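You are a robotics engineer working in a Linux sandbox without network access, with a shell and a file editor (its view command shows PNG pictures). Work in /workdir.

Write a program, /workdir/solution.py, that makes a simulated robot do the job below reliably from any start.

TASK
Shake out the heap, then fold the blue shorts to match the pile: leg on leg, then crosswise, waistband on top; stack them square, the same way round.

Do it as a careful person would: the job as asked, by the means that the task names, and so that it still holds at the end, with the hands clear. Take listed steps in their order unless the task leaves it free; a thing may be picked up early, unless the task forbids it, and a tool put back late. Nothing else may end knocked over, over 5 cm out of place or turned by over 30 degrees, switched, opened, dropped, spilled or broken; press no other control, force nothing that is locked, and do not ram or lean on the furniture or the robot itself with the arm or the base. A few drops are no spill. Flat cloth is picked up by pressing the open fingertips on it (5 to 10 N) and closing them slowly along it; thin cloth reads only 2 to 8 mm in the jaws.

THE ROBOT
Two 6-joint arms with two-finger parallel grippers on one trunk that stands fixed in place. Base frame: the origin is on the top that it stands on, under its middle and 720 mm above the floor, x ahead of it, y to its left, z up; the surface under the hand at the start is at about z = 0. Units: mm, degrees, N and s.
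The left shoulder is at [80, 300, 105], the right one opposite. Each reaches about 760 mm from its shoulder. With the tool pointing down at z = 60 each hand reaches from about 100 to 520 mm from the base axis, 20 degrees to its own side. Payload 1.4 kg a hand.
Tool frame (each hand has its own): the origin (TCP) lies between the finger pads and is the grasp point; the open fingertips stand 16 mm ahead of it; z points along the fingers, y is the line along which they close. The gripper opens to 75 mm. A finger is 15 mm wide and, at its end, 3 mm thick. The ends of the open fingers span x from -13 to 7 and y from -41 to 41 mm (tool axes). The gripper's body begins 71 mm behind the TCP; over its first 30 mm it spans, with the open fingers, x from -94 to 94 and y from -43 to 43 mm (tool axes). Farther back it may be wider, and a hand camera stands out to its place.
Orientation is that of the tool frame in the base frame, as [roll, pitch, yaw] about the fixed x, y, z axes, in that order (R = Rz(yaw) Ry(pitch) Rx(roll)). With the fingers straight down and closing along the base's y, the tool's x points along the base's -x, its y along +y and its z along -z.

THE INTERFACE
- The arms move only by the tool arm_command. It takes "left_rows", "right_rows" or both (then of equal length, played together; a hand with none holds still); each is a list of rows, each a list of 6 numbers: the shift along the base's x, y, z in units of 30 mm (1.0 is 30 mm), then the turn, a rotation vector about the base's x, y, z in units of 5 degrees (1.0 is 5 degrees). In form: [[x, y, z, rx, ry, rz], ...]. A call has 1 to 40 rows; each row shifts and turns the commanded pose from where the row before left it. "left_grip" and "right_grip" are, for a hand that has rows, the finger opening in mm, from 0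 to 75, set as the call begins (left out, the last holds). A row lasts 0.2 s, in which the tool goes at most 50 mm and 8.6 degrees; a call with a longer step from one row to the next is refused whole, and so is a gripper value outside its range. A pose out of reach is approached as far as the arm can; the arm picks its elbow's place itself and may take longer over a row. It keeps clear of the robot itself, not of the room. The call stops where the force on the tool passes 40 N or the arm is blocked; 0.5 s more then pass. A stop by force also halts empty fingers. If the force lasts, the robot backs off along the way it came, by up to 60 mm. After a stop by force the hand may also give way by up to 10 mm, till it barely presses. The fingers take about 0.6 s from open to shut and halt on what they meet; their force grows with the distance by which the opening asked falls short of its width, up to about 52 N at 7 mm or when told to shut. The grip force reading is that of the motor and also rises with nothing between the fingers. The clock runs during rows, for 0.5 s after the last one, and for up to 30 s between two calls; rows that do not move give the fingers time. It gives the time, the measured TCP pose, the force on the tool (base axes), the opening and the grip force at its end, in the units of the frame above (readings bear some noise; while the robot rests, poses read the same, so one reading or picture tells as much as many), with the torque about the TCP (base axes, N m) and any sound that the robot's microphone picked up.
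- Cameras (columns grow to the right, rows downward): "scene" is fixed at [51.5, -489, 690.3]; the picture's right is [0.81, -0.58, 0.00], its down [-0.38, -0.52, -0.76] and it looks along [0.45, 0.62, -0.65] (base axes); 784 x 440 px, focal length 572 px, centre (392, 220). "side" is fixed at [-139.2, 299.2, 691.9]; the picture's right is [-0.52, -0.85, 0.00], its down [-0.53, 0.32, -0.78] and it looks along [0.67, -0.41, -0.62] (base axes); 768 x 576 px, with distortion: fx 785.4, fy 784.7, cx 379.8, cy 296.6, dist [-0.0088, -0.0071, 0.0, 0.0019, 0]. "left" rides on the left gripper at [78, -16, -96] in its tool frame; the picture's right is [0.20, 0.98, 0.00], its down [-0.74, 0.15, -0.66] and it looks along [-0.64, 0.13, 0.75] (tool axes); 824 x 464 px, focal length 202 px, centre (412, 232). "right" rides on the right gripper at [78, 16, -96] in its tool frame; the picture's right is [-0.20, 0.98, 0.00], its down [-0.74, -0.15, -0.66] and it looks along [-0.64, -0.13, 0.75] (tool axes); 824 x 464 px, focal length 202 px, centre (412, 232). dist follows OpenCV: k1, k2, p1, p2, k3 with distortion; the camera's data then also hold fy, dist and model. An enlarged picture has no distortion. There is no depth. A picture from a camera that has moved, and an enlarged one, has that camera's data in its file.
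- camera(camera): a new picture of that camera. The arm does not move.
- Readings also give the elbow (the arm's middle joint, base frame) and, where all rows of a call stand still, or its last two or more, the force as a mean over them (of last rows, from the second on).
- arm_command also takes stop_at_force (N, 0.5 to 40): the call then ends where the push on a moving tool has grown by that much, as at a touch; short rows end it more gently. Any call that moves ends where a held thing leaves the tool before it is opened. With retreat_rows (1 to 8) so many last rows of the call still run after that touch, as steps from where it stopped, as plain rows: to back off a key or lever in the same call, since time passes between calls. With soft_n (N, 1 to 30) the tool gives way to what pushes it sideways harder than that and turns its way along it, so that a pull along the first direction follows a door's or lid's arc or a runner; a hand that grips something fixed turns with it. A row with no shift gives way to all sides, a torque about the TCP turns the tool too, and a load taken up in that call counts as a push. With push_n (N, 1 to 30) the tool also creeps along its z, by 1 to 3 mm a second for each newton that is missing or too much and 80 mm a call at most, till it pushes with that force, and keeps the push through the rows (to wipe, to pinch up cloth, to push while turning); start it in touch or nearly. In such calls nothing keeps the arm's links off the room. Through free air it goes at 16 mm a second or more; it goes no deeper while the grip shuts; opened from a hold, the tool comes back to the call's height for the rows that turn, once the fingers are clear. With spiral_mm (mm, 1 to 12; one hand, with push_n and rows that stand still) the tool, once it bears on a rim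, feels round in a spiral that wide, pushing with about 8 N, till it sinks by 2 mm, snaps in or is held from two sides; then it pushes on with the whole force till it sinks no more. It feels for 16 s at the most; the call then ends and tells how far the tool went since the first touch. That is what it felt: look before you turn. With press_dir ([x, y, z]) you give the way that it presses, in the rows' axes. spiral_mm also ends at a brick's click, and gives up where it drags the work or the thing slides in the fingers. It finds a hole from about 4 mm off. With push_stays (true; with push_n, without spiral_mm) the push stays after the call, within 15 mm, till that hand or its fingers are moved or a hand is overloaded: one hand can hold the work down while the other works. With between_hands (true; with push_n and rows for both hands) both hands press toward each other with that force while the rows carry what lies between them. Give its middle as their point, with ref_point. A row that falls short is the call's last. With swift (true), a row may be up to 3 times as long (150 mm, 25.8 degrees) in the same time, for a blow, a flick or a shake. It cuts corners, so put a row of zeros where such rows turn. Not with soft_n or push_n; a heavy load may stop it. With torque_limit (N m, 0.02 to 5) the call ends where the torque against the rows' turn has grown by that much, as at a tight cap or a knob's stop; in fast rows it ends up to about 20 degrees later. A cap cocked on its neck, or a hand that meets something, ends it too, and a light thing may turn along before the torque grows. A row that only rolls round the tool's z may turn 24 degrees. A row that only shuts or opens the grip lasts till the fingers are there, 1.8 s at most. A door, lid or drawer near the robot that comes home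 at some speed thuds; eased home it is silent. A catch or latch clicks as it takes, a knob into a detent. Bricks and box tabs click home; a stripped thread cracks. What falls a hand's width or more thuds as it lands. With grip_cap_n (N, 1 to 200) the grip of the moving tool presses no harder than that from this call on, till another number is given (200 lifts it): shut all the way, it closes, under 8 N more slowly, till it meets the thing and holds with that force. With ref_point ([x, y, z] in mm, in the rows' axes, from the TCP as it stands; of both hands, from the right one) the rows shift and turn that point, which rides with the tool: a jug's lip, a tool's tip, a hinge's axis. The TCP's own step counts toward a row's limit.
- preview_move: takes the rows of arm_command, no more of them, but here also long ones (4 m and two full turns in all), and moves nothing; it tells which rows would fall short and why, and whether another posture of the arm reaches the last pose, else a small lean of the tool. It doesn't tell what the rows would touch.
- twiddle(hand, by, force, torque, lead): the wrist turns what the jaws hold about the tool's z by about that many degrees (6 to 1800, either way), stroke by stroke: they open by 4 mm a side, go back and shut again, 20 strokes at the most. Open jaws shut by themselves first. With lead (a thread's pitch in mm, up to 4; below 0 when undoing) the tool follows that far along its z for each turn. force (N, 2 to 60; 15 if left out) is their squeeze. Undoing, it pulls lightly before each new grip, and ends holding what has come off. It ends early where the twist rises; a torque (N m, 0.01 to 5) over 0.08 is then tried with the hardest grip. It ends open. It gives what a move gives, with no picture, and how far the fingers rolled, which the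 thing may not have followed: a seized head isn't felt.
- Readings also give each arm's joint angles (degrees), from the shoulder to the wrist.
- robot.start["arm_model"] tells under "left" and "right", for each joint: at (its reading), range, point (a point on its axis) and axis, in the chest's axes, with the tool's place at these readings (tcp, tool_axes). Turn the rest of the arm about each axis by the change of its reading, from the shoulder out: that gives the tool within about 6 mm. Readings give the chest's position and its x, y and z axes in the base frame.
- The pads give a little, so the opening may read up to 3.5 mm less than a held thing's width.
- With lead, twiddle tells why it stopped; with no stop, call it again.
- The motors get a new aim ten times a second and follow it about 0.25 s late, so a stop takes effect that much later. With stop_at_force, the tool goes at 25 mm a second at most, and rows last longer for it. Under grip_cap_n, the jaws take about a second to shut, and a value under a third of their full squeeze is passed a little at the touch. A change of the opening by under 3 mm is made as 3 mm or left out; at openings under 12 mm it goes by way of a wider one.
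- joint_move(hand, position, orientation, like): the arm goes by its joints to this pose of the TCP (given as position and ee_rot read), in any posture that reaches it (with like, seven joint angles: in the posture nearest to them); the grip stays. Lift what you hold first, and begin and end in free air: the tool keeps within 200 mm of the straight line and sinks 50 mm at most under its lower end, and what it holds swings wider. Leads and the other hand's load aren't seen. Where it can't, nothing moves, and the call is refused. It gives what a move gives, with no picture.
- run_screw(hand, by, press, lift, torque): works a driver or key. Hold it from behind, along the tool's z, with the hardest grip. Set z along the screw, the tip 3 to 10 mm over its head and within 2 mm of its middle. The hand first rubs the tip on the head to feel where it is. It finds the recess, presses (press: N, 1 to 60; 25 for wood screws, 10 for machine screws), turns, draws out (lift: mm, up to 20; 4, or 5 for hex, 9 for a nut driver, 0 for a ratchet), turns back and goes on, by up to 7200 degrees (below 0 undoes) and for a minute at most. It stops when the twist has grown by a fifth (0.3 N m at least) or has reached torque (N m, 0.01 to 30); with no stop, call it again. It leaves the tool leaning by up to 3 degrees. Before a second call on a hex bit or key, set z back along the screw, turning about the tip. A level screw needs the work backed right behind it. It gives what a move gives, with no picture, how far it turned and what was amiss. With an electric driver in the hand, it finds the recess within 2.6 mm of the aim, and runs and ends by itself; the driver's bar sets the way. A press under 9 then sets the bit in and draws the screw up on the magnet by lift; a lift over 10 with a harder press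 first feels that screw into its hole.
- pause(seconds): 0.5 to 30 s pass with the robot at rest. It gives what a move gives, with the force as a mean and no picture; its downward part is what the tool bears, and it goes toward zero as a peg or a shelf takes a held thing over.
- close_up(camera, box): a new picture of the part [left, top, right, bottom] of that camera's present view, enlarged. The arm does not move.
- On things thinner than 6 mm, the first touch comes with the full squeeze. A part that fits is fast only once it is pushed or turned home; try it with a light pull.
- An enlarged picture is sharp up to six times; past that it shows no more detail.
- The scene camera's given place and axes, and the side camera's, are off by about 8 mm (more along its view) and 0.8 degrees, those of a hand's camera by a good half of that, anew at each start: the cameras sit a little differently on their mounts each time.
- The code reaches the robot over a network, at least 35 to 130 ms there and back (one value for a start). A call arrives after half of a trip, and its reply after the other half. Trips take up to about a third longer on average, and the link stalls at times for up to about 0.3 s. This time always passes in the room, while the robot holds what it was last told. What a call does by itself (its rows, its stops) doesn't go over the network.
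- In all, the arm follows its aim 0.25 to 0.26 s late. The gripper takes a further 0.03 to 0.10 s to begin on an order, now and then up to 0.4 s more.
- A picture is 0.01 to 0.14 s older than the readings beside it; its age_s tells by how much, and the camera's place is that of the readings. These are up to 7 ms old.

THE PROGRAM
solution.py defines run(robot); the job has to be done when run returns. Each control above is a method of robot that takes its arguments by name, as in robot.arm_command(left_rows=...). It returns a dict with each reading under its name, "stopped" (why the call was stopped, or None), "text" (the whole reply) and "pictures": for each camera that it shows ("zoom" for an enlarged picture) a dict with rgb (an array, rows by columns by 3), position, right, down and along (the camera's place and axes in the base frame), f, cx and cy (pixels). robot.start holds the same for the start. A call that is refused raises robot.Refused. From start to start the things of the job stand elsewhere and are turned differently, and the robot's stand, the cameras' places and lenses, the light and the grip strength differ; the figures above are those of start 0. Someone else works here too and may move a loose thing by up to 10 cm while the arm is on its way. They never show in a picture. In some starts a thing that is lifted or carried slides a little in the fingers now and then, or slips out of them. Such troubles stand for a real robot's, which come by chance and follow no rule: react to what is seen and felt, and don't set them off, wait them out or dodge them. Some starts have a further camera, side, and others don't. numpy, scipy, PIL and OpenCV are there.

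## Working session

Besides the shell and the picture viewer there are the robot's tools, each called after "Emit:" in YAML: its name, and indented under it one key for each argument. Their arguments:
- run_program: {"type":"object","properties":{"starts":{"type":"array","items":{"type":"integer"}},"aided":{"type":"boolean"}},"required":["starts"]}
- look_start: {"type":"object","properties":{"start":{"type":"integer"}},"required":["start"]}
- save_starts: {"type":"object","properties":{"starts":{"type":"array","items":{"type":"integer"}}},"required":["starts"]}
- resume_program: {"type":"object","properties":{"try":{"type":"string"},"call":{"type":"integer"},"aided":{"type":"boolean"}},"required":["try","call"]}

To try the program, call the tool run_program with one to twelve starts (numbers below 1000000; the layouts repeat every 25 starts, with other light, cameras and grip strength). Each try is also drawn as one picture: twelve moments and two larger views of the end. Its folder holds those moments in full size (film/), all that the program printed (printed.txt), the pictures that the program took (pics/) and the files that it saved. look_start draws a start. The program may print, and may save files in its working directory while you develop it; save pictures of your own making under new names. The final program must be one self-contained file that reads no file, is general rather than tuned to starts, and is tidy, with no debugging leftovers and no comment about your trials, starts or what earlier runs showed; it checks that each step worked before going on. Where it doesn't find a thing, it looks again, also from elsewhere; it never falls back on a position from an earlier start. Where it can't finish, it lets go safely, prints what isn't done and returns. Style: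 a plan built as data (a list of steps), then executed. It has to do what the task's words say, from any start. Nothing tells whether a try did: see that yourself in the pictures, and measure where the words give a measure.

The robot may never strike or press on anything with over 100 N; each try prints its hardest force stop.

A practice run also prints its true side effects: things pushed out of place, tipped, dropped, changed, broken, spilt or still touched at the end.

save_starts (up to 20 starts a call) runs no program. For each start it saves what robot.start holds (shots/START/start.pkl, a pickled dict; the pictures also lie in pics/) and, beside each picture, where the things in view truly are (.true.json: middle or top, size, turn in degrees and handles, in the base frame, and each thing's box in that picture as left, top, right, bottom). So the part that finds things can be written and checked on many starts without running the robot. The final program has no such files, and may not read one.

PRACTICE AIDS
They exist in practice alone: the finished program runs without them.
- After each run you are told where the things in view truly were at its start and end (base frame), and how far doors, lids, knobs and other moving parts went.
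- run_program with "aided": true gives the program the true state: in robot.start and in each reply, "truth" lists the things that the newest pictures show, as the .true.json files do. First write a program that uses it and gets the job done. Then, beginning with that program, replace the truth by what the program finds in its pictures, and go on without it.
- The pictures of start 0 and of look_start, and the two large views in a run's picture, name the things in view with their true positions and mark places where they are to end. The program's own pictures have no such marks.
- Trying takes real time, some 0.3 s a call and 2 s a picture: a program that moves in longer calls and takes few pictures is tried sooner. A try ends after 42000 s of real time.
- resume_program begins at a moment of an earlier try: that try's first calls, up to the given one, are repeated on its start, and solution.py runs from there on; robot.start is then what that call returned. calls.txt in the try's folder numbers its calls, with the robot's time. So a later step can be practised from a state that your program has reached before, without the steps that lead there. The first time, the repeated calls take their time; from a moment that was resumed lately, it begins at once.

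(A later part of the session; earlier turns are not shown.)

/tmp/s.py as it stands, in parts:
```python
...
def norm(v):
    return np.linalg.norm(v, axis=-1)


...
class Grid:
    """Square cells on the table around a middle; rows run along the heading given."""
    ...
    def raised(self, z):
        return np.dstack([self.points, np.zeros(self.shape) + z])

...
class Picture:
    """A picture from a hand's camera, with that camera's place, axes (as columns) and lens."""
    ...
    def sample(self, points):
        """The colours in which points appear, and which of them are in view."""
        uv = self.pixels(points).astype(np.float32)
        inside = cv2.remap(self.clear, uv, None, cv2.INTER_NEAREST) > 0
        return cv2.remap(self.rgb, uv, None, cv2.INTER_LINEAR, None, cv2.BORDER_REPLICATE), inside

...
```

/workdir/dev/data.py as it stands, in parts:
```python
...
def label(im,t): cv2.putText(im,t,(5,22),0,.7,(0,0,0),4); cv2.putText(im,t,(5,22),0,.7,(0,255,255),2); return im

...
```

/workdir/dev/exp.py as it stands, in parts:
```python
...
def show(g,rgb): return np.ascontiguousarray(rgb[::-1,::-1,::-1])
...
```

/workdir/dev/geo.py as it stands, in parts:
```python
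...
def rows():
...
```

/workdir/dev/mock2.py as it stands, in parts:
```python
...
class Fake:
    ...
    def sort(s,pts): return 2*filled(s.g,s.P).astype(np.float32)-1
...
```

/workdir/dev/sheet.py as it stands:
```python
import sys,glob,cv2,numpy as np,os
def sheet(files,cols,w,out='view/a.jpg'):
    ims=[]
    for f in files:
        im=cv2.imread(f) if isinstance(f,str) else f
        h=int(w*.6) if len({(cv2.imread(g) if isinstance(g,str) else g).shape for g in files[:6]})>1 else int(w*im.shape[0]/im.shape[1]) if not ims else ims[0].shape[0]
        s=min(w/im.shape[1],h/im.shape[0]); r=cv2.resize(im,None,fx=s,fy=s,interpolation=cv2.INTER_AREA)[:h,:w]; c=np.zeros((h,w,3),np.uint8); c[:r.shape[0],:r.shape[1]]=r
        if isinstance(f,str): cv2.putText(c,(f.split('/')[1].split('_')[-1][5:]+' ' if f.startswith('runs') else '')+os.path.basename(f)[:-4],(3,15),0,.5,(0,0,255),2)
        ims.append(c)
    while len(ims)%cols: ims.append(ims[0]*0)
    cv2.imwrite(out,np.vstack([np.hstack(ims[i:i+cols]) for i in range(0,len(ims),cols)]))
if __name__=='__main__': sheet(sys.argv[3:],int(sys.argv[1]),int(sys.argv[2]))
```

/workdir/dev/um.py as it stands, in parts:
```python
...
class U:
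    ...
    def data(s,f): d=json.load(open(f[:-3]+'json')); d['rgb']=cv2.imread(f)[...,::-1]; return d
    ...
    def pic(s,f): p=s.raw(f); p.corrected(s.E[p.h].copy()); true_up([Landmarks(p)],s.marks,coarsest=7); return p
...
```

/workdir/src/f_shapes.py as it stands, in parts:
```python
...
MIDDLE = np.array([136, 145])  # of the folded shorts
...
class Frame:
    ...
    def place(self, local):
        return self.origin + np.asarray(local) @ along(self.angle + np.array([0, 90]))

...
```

View /workdir/view/a.jpg

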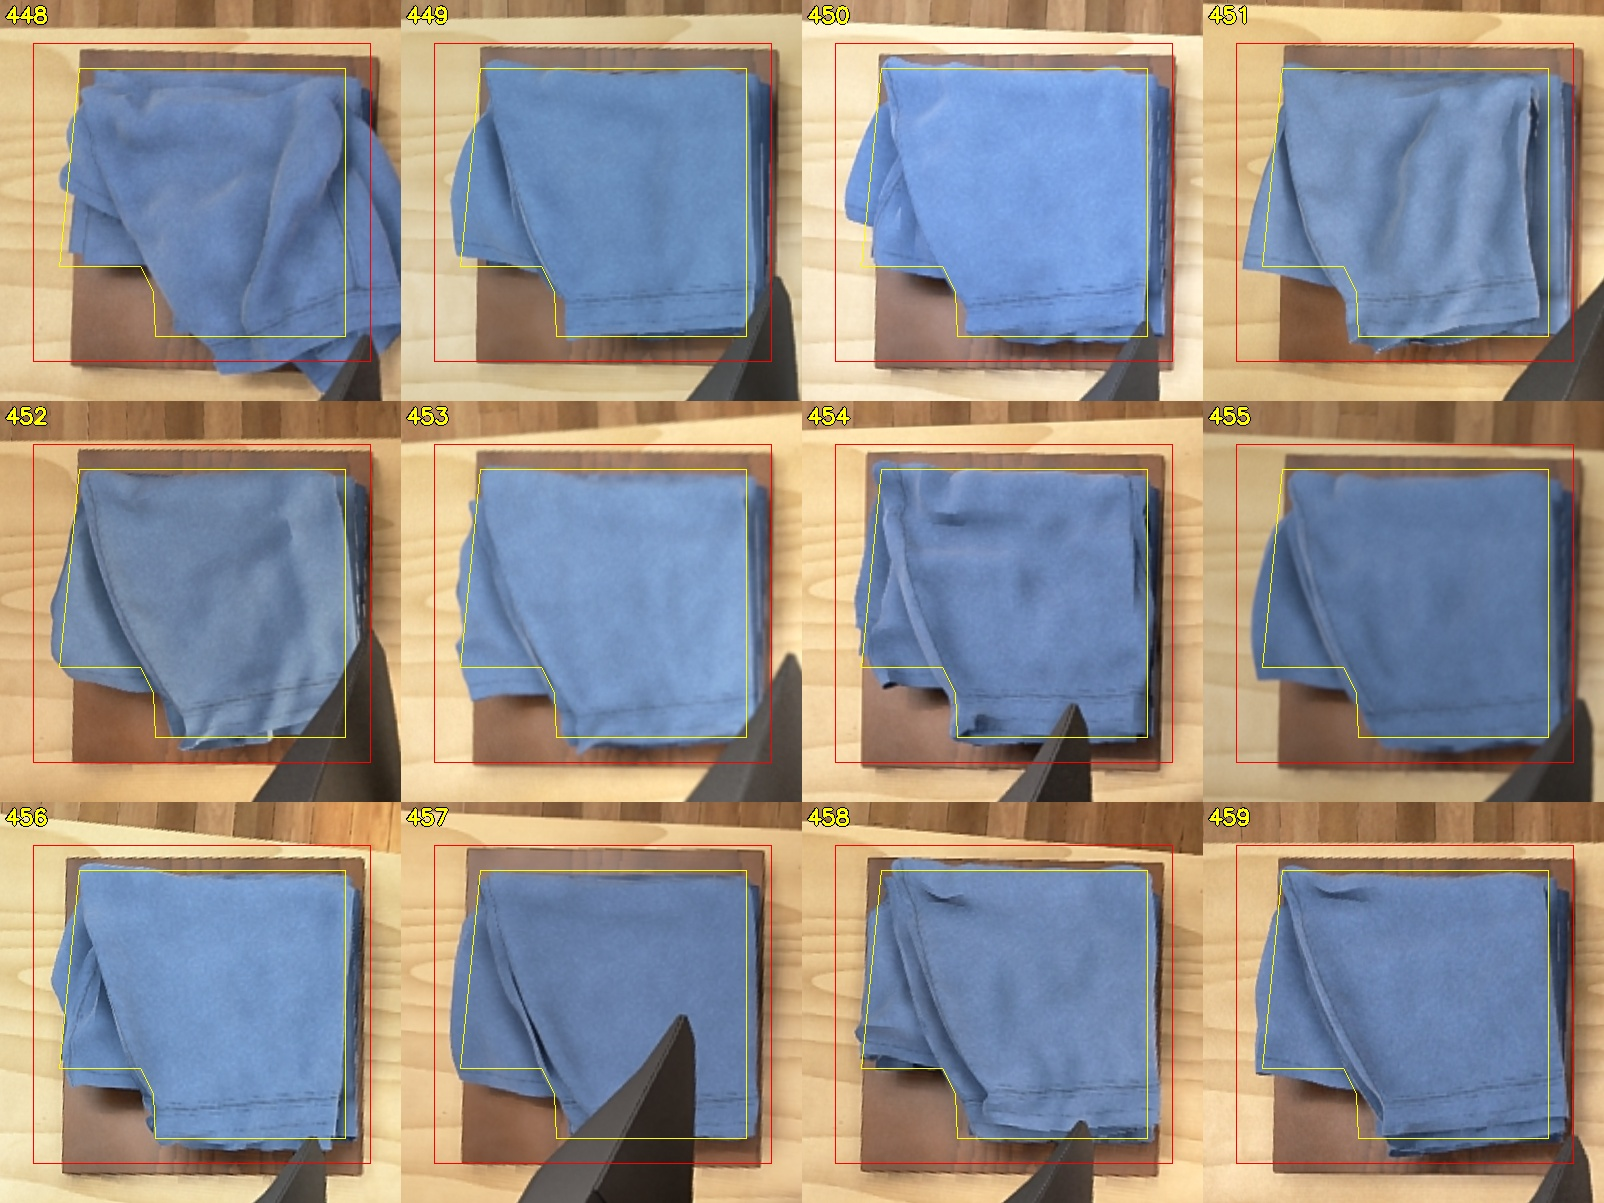

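```bash
cd /workdir; cat > dev/uz.py <<'E'
# uz.py RUN cols width starts : calibrated top views of every look (both cameras merged) of unaided tries
import sys; sys.path.insert(0,'/workdir/dev')
from um import *
run,cols,w=sys.argv[1:4]; ims=[]
for a in sys.argv[4:]:
    s,_,last=a.partition(':'); u=U(run,int(s)); Z=[i for i,f in enumerate(u.F) if 'zoom' in f][::2]
    for i in Z[-int(last or 99):]:
        P=[]
        for k in (0,1):
            p=u.pic(u.F[i-2+k]); z=Picture(u.data(u.F[i+k]),p.h,p.q,p.home); z.place,z.axes,z.wood_blue=p.place,p.axes,p.wood_blue; P.append(z)
        g=Grid((400,np.clip(u.pile.place(MIDDLE)[1]+410,-40,175)),(300,360),1.5); A=[p.sample(g.raised(3)) for p in P]
        wt=np.array([ok*(1+(p.sort(g.raised(3))!=0))/(300+norm(g.points-p.place[:2])) for p,(c,ok) in zip(P,A)])
        ims.append(label(show(g,np.choose(wt.argmax(0)[...,None],[c for c,ok in A])*(wt.max(0)>0)[...,None]),s+' '+u.F[i].split('/')[-1][:3]))
sheet(ims,int(cols),int(w))
E
python3 dev/uz.py 048 4 400 448:4 451:4
```

```text
(no output)
```

View /workdir/view/a.jpg

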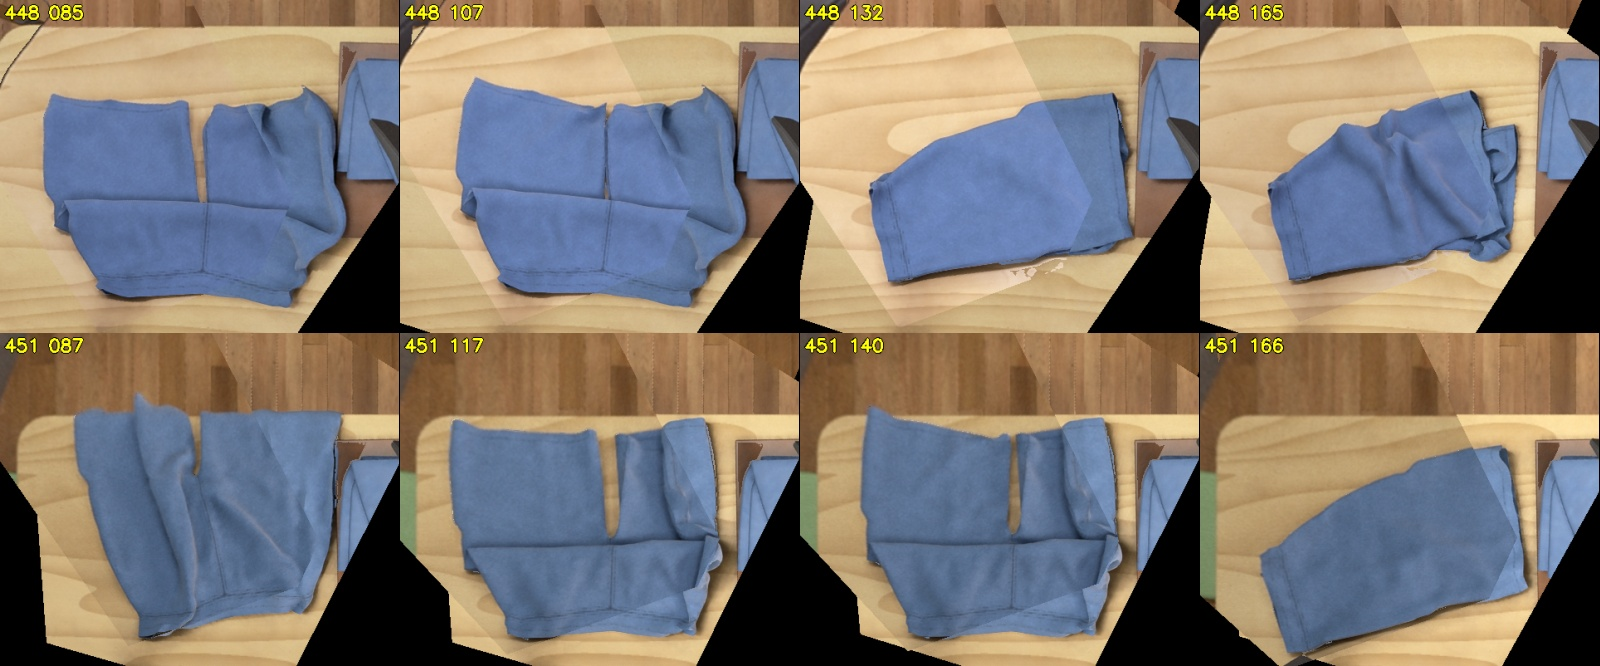

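```bash
cd /workdir; python3 - <<'E'
import sys,re; sys.path.insert(0,'dev')
from geo import *
for name,g,((oc,q),(oc2,q2)),T in rows():
    if name<'034': continue
    i=next(k for k,l in enumerate(T) if l.startswith('halved')); j=max(k for k,l in enumerate(T) if l.startswith('grips'))
    tr=[' '.join(f'{"LR"[int(h)]}{w}' for h,least,op,w in re.findall(r'(\d): \(([\d.]+), (\d+), ([\d.]+)',l.replace('np.float64',''))) if l.startswith('TRY') else 'MISS' for l in T[i:j] if l.startswith(('TRY','TROUBLE'))]
    lay=int(name.split('start')[1])%25; pl=[l for l in T if l.startswith('placed')][-1].split()[1]
    if len(tr)>1 or lay in(1,2,21,7,15,19): print(name[:3],name[9:],'lay',lay,'first',pl,tr,'neck',oc[4],'c2',oc[2],'c0',oc[0],'c1',oc[1],'fi',q[(q@[1,-1]).argmax()])
E
python3 - <<'E'
import sys,glob; sys.path.insert(0,'/workdir/dev')
from sheet import *
sheet([sorted(glob.glob(f'runs/{d}/pics/*_scene.png'))[-1] for d in ('043_start376','040_start401','047_start427','047_start446')],2,784)
E
```

```text
034 276 lay 1 first 50 ['L7.2 R8.6'] neck [26 16] c2 [ -4 162] c0 [113 253] c1 [247 264] fi [267  13]
034 282 lay 7 first 10 ['L4.2 R8.8'] neck [-7 27] c2 [ -1 172] c0 [ 63 287] c1 [136 221] fi [249   9]
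034 290 lay 15 first 10 ['L5.0 R7.6'] neck [-15  13] c2 [  0 166] c0 [ 74 294] c1 [122 235] fi [248   7]
034 294 lay 19 first 10 ['L5.1 R8.2'] neck [-7 18] c2 [  3 167] c0 [ 83 317] c1 [104 254] fi [247   9]
034 296 lay 21 first 70 ['L6.2 R6.7'] neck [30 24] c2 [ 23 169] c0 [116 276] c1 [225 198] fi [270  16]
035 301 lay 1 first 10 ['L5.6 R8.2'] neck [12  9] c2 [  3 177] c0 [ 57 264] c1 [116 257] fi [271   6]
035 302 lay 2 first 10 ['L5.8 R7.6'] neck [ 8 14] c2 [ 11 168] c0 [ 90 295] c1 [115 266] fi [242  -5]
035 321 lay 21 first 20 ['L8.1 R9.0'] neck [ 2 11] c2 [ 16 161] c0 [ 70 253] c1 [127 263] fi [248  -3]
035 346 lay 21 first 10 ['L6.5 R8.5'] neck [ 8 13] c2 [ 11 175] c0 [ 59 261] c1 [ 98 260] fi [243 -11]
036 351 lay 1 first 10 ['L8.2 R6.7'] neck [ 0 38] c2 [  2 186] c0 [ 52 246] c1 [114 270] fi [255  11]
036 357 lay 7 first 10 ['L6.2 R7.0'] neck [ 3 -4] c2 [  8 135] c0 [ 65 274] c1 [123 231] fi [252 -15]
037 365 lay 15 first 10 ['L6.8 R7.8'] neck [-1 21] c2 [ 11 180] c0 [ 96 279] c1 [129 270] fi [255   5]
037 369 lay 19 first 10 ['L4.5 R7.4'] neck [-9 24] c2 [ 13 164] c0 [ 78 286] c1 [136 268] fi [261  -1]
037 371 lay 21 first 20 ['L8.8 R8.0'] neck [46 46] c2 [ -7 136] c0 [ 74 231] c1 [130 247] fi [261   3]
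040 376 lay 1 first 10 ['L6.3 R7.0'] neck [16  0] c2 [ 11 163] c0 [ 70 231] c1 [ 91 228] fi [263 -17]
040 377 lay 2 first 10 ['L6.1 R8.1'] neck [16  2] c2 [  1 154] c0 [ 70 241] c1 [167 200] fi [245  -9]
040 401 lay 1 first 10 ['L5.5 R6.7'] neck [ 0 18] c2 [  8 168] c0 [ 71 263] c1 [122 255] fi [250 -13]
042 382 lay 7 first 10 ['L5.6 R8.0'] neck [-6 20] c2 [  4 169] c0 [ 58 283] c1 [128 276] fi [244 -15]
042 389 lay 14 first 10 ['L3.1 R5.9', 'L3.8', 'L4.2', 'MISS', 'L7.3 R8.4'] neck [35  2] c2 [ 43 168] c0 [111 270] c1 [ 90 257] fi [263  -6]
042 390 lay 15 first 10 ['L5.8 R6.5'] neck [ 8 -7] c2 [  9 159] c0 [ 89 292] c1 [126 237] fi [249   1]
042 392 lay 17 first 10 ['L2.9 R5.7', 'L3.1', 'L3.1', 'MISS', 'L6.0 R7.0'] neck [ 26 -16] c2 [ 17 150] c0 [ 73 288] c1 [117 270] fi [261  -1]
043 376 lay 1 first 2 ['L5.5 R7.0'] neck [-5 26] c2 [-10 155] c0 [ 88 245] c1 [137 241] fi [250   6]
043 377 lay 2 first 2 ['L6.1 R8.4'] neck [ 3 -9] c2 [ -6 155] c0 [ 66 282] c1 [111 270] fi [249  10]
043 394 lay 19 first 2 ['L5.6 R7.0'] neck [ 14 -16] c2 [-13 150] c0 [ 88 238] c1 [131 225] fi [253   1]
047 427 lay 2 first 2 ['L6.6 R9.9'] neck [ 5 25] c2 [-18 156] c0 [ 97 295] c1 [152 275] fi [247  11]
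047 435 lay 10 first 2 ['L4.4 R9.2', 'L4.8'] neck [21 -7] c2 [  7 143] c0 [ 95 281] c1 [146 307] fi [253  16]
047 440 lay 15 first 2 ['L5.7 R6.6'] neck [ 2 17] c2 [ 10 166] c0 [ 67 293] c1 [119 256] fi [243   4]
047 444 lay 19 first 2 ['L6.3 R10.2'] neck [13 -9] c2 [ 10 157] c0 [ 95 274] c1 [141 257] fi [255  -4]
047 446 lay 21 first 12 ['L7.5 R5.7'] neck [ 0 25] c2 [  1 183] c0 [ 56 281] c1 [103 309] fi [231   2]
```

View /workdir/view/a.jpg

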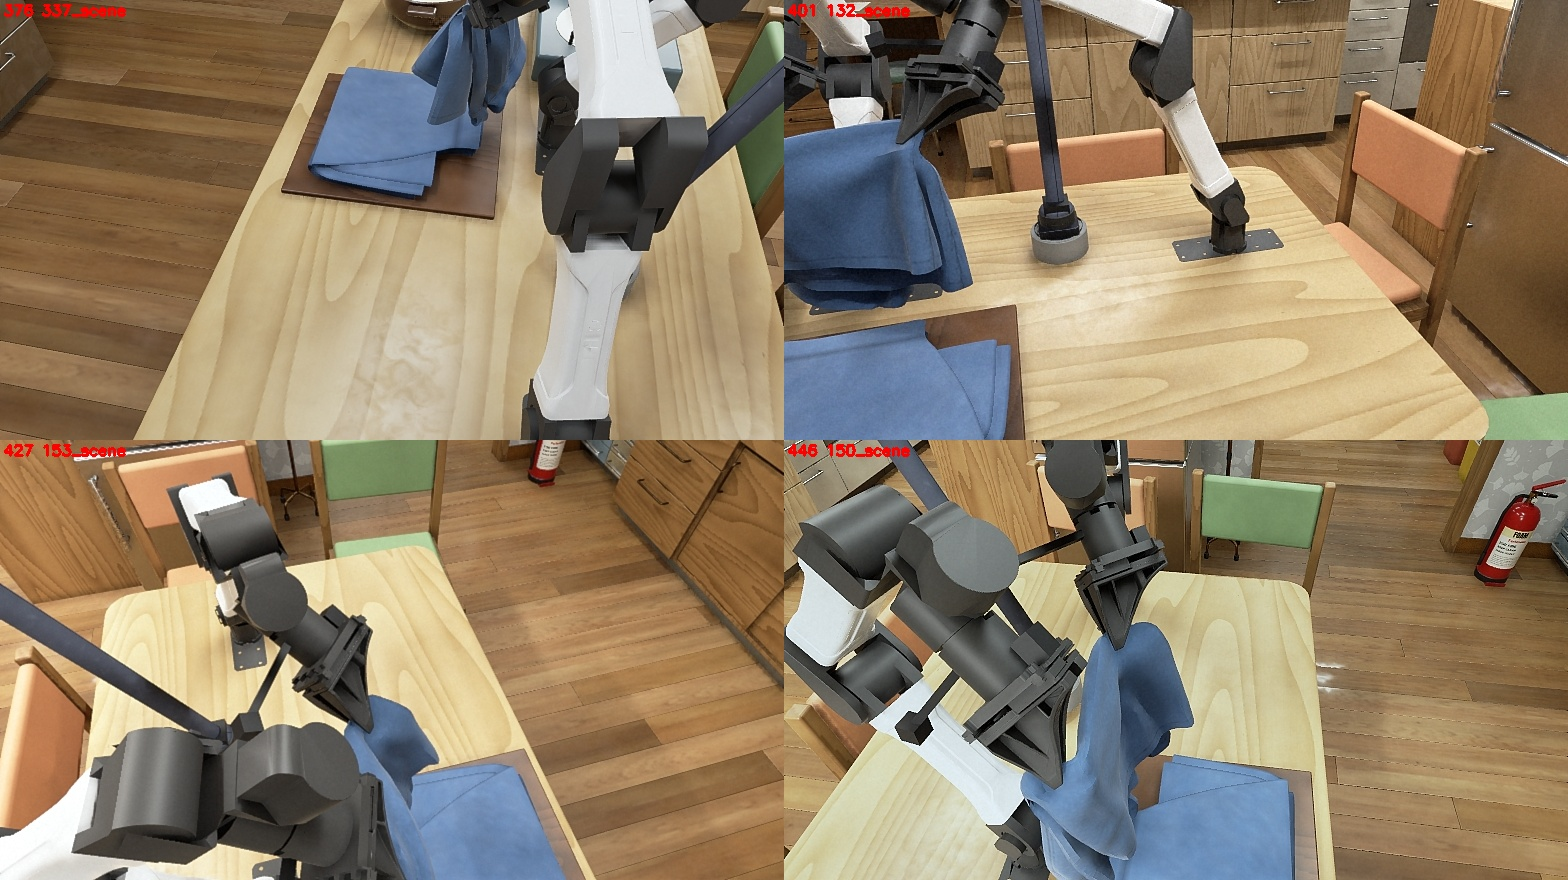

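```bash
cd /workdir; cat dev/mock2.py | head -70; grep -A12 "^grips" runs/043_start376/log.txt | tail -12 | cut -c1-220; grep -A10 "^grips" runs/036_start351/log.txt | tail -10 | cut -c1-220
```

```text
# kinematic dry run with drawn cloth
import sys,os; sys.path.insert(0,'/workdir/dev'); sys.path.insert(0,'/workdir')
from mock import *; import exp,core; from core import *; from data import saved
os.environ['START']=sys.argv[1]; os.makedirs('/tmp/mock',exist_ok=True); os.chdir('/tmp/mock'); open('log.txt','w')
m=Mock(int(sys.argv[1])%25)
class Fake:
    def __init__(s,P): s.P=np.array(P,float); s.place=np.zeros(3); s.axes=np.eye(3)
    def sort(s,pts): return 2*filled(s.g,s.P).astype(np.float32)-1
    def lines(s,pts): return np.zeros(pts.shape[:2])+.1
def fake(e,P): f=Fake(P); f.g=e.grid; return View(e.grid,[f])
def stackview(j): f=Fake(j.pile.place(FOLDED)); f.g=Grid(j.pile.place(MIDDLE),230,2.); return View(f.g,[f],50)
def survey(s):
    t=s.r.truth['folded shorts']; s.pile=Frame(Frame(np.array(t['centre'][:2]),t['yaw']-90).place([-136,-145]),t['yaw']-90); c=s.pile.place([136,145])
    s.arms.planner.bumps[2:]=[(c,180,45)]; s.desk=Frame(np.array([0,np.clip(c[1]+410,-40,175)]),0); s.grid=Grid(s.desk.place([400,0]),(340,360),2.); s.arms.travel(LOOKS[0])
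    oc=s.oc(); F=Frame(oc[3][:2],heading(oc[2]-oc[3])); s.view=fake(s,F.place([[-50,0],[150,20],[150,-200],[-80,-200]]))
    core.heap_holds=lambda v:((F.place([-13,2])+SH,along(F.angle+111)),(F.place([69,23])+SH,along(F.angle+68)))
SH=np.zeros(2)
def look(s):
    if int(sys.argv[1])%25==13 and not SH.any(): SH[:]=70,-100; return s.arms.travel(LOOKS[0],{0:75,1:75})
    z1=s.arms.tips()[1,2]; t=s.arms.tips()[:,:2]; s.arms.travel(LOOKS[0],{0:75,1:75}); f=Frame(t.mean(0),heading(t[0]-t[1])-90); T=s.r.truth['blue shorts']
    pair=s.arms.q is not None and z1>200
    if pair: f=s.f
    s.f=f; G=6 if pair else 22
    if abs(f.angle)<5:
        T['own_corners']=[list(p)+[0] for p in f.place([[300,-250],[300,250],[0,180],[0,-180]])]; T['neck']=list(f.origin)+[0]; L=300
        s.view=fake(s,f.place([[-10,-175],[L,-250],[L,-G],[L-100,0],[L,G],[L,250],[-10,175]]))
    else: s.view=fake(s,Frame(t[0]+[20,25],-80).place(HALVED))
exp.Exp.survey=survey; exp.Exp.look=look; exp.Exp.draw=lambda *a:0; core.bared=lambda *a:0; [setattr(t,'action',a) for t,a in((PLAN[0],survey),)]; _e=iter([-6,12,40 if os.environ.get('REDO') else 5,-6,12,5]); exp.Exp.see_stack=lambda j:(j.arms.travel(LOOKS[1]),j.arms.travel(np.array([LOOKS[1][0],LOOKS[2][1]])),(stackview(j),np.r_[0,0,0,next(_e)]))[2]; core.waistband=lambda v:np.ones(len(v.outline),bool); exp.waistband_ends=lambda v,n:[(p,-90) for p in waist_corners(v,Frame(np.zeros(2),0))]; exp.Exp.end=lambda s:s.view
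def resume(s,run,start):
    survey(s); s.view=saved(run,start,os.environ.get('VIEW','half'))[0]; s.grid=s.view.grid
exp.Exp.resume=resume
_span=Hands.span; Hands.span=lambda s:min(_span(s),365)
import solution; solution.run(m)
across -2 270 10 139
#294 t=505.0 real=5961 cpu=0.32 30 {'swift': True} L[ 218. -141.  333.] F[ 2. -5. -4.] w5.5/51 R[ 200. -339.  326.] F[-2.  6. -1.] w7.0/44 n[ 154 -363  111]  stops so far: 3
#295 t=None real=5963 cpu=0.00 camera scene ([[272, -149, 138], [296, -183, 192], [167, -240, 94], [202, -221, 77], [154, -361, 110]], 0.1, 348.0)
span 184 [ -75.   20.   42.   85.  -25. -115.] [ 77.  61. -15.]
#296 t=513.8 real=6125 cpu=0.19 40  L[ 417. -140.   86.] F[-3.  2.  1.] w5.2/50 R[ 405. -340.   82.] F[-3. -0.  1.] w6.7/42 n[ 176 -357   56]  stops so far: 3
#297 t=514.6 real=6139 cpu=0.00 1  L[ 424. -141.   79.] F[-3.  3.  1.] w5.2/51 R[ 414. -337.   80.] F[-4.  1. -0.] w6.7/42 n[ 187 -359   62]  stops so far: 3
#298 t=515.4 real=6157 cpu=0.00 1  L[ 424. -141.   79.] F[-4.  2.  0.] w5.2/51 R[ 420. -336.   79.] F[-4.  0.  2.] w6.7/42 n[ 194 -362   62]  stops so far: 3
placed 2 [[226.0, 228.0], [221.0, 49.0]] [69. 64.]
#299 t=521.0 real=6253 cpu=0.00 1 {'left_grip': 30, 'right_grip': 30} L[ 429. -142.   79.] F[-2.  1.  0.] w30.3/0 R[ 435. -337.   81.] F[-2.  0. -1.] w29.6/0 n[ 193 -363   61]  stops so far: 3
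#300 t=522.8 real=6279 cpu=0.04 5  L[ 434. -145.  133.] F[-1.  0. -1.] w30.3/0 R[ 462. -334.  157.] F[ 0. -0. -1.] w29.6/0 n[ 192 -364   61]  stops so far: 3
#301 t=526.7 real=6284 cpu=0.04 16 {'swift': True, 'left_grip': 75, 'right_grip': 75} L[423. 295. 403.] F[2. 1. 2.] w74.7/0 R[ 256. -179.  485.] F[ 1. -0. -2.] w75.1/0 n[ 192 -364   61]  stops so far: 3
#302 t=527.5 real=6284 cpu=0.00 1  L[423. 295. 404.] F[1. 0. 1.] w74.7/0 R[ 254. -180.  487.] F[ 1. -0. -1.] w75.1/0 n[ 192 -364   61]  stops so far: 3
#101 t=182.8 real=1835 cpu=0.46 28 {'swift': True} L[ 227. -143.  334.] F[ 1. -4. -3.] w7.7/44 R[ 204. -338.  328.] F[-1.  3. -1.] w6.3/51 n[ 150 -352  121] 
#102 t=None real=1837 cpu=0.00 camera scene ([[246, -151, 124], [288, -144, 179], [173, -229, 96], [209, -217, 98], [148, -349, 121]], 0.11, 351.0)
span 183 [ -75.   22.   39.   85.  -29. -115.] [ 76.  63. -11.]
#103 t=191.4 real=1975 cpu=0.30 37  L[ 428. -140.   79.] F[-3.  2. -0.] w7.0/40 R[ 415. -337.   83.] F[-2.  0. -0.] w6.0/51 n[ 189 -349   58] 
#104 t=192.2 real=1989 cpu=0.00 1  L[ 434. -148.   79.] F[-4.  3. -0.] w7.0/40 R[ 421. -336.   81.] F[-3.  1.  0.] w6.0/51 n[ 194 -350   58] 
#105 t=193.0 real=2004 cpu=0.00 1  L[ 436. -148.   79.] F[-3.  2. -0.] w7.0/40 R[ 425. -336.   81.] F[-3. -1. -1.] w6.0/51 n[ 198 -352   58] 
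placed 10 [[238.0, 223.0], [226.0, 51.0]] [68. 66.]
#106 t=194.0 real=2023 cpu=0.00 1 {'left_grip': 30, 'right_grip': 30} L[ 440. -152.   81.] F[-0.  2.  0.] w30.0/0 R[ 431. -336.   81.] F[-3.  0. -2.] w30.1/0 n[ 197 -352   57] 
#107 t=195.7 real=2043 cpu=0.06 5  L[ 442. -150.  142.] F[ 0.  0. -0.] w30.0/0 R[ 460. -329.  156.] F[-0. -0. -1.] w30.1/0 n[ 197 -352   57] 
#108 t=199.5 real=2049 cpu=0.06 16 {'swift': True, 'left_grip': 75, 'right_grip': 75} L[422. 298. 403.] F[1. 1. 3.] w74.8/0 R[ 253. -177.  487.] F[ 0.  0. -1.] w75.0/0 n[ 197 -352   57] 
```

```bash
cd /workdir; cmp solution.py old/solution_048.py && echo same; wc -l solution.py; ls; ls runs 2>/dev/null | tail -5
```

```text
same
1521 solution.py
V.txt
dev
old
pics
runs
shots
solution.py
src
start0
view
048_start455
048_start456
048_start457
048_start458
048_start459
```

Emit:
save_starts:
  starts: [460]

```text
shots/460: start.pkl, pics/000_scene.true.json, pics/000_right.true.json, pics/000_left.true.json, pics/000_side.true.json
```

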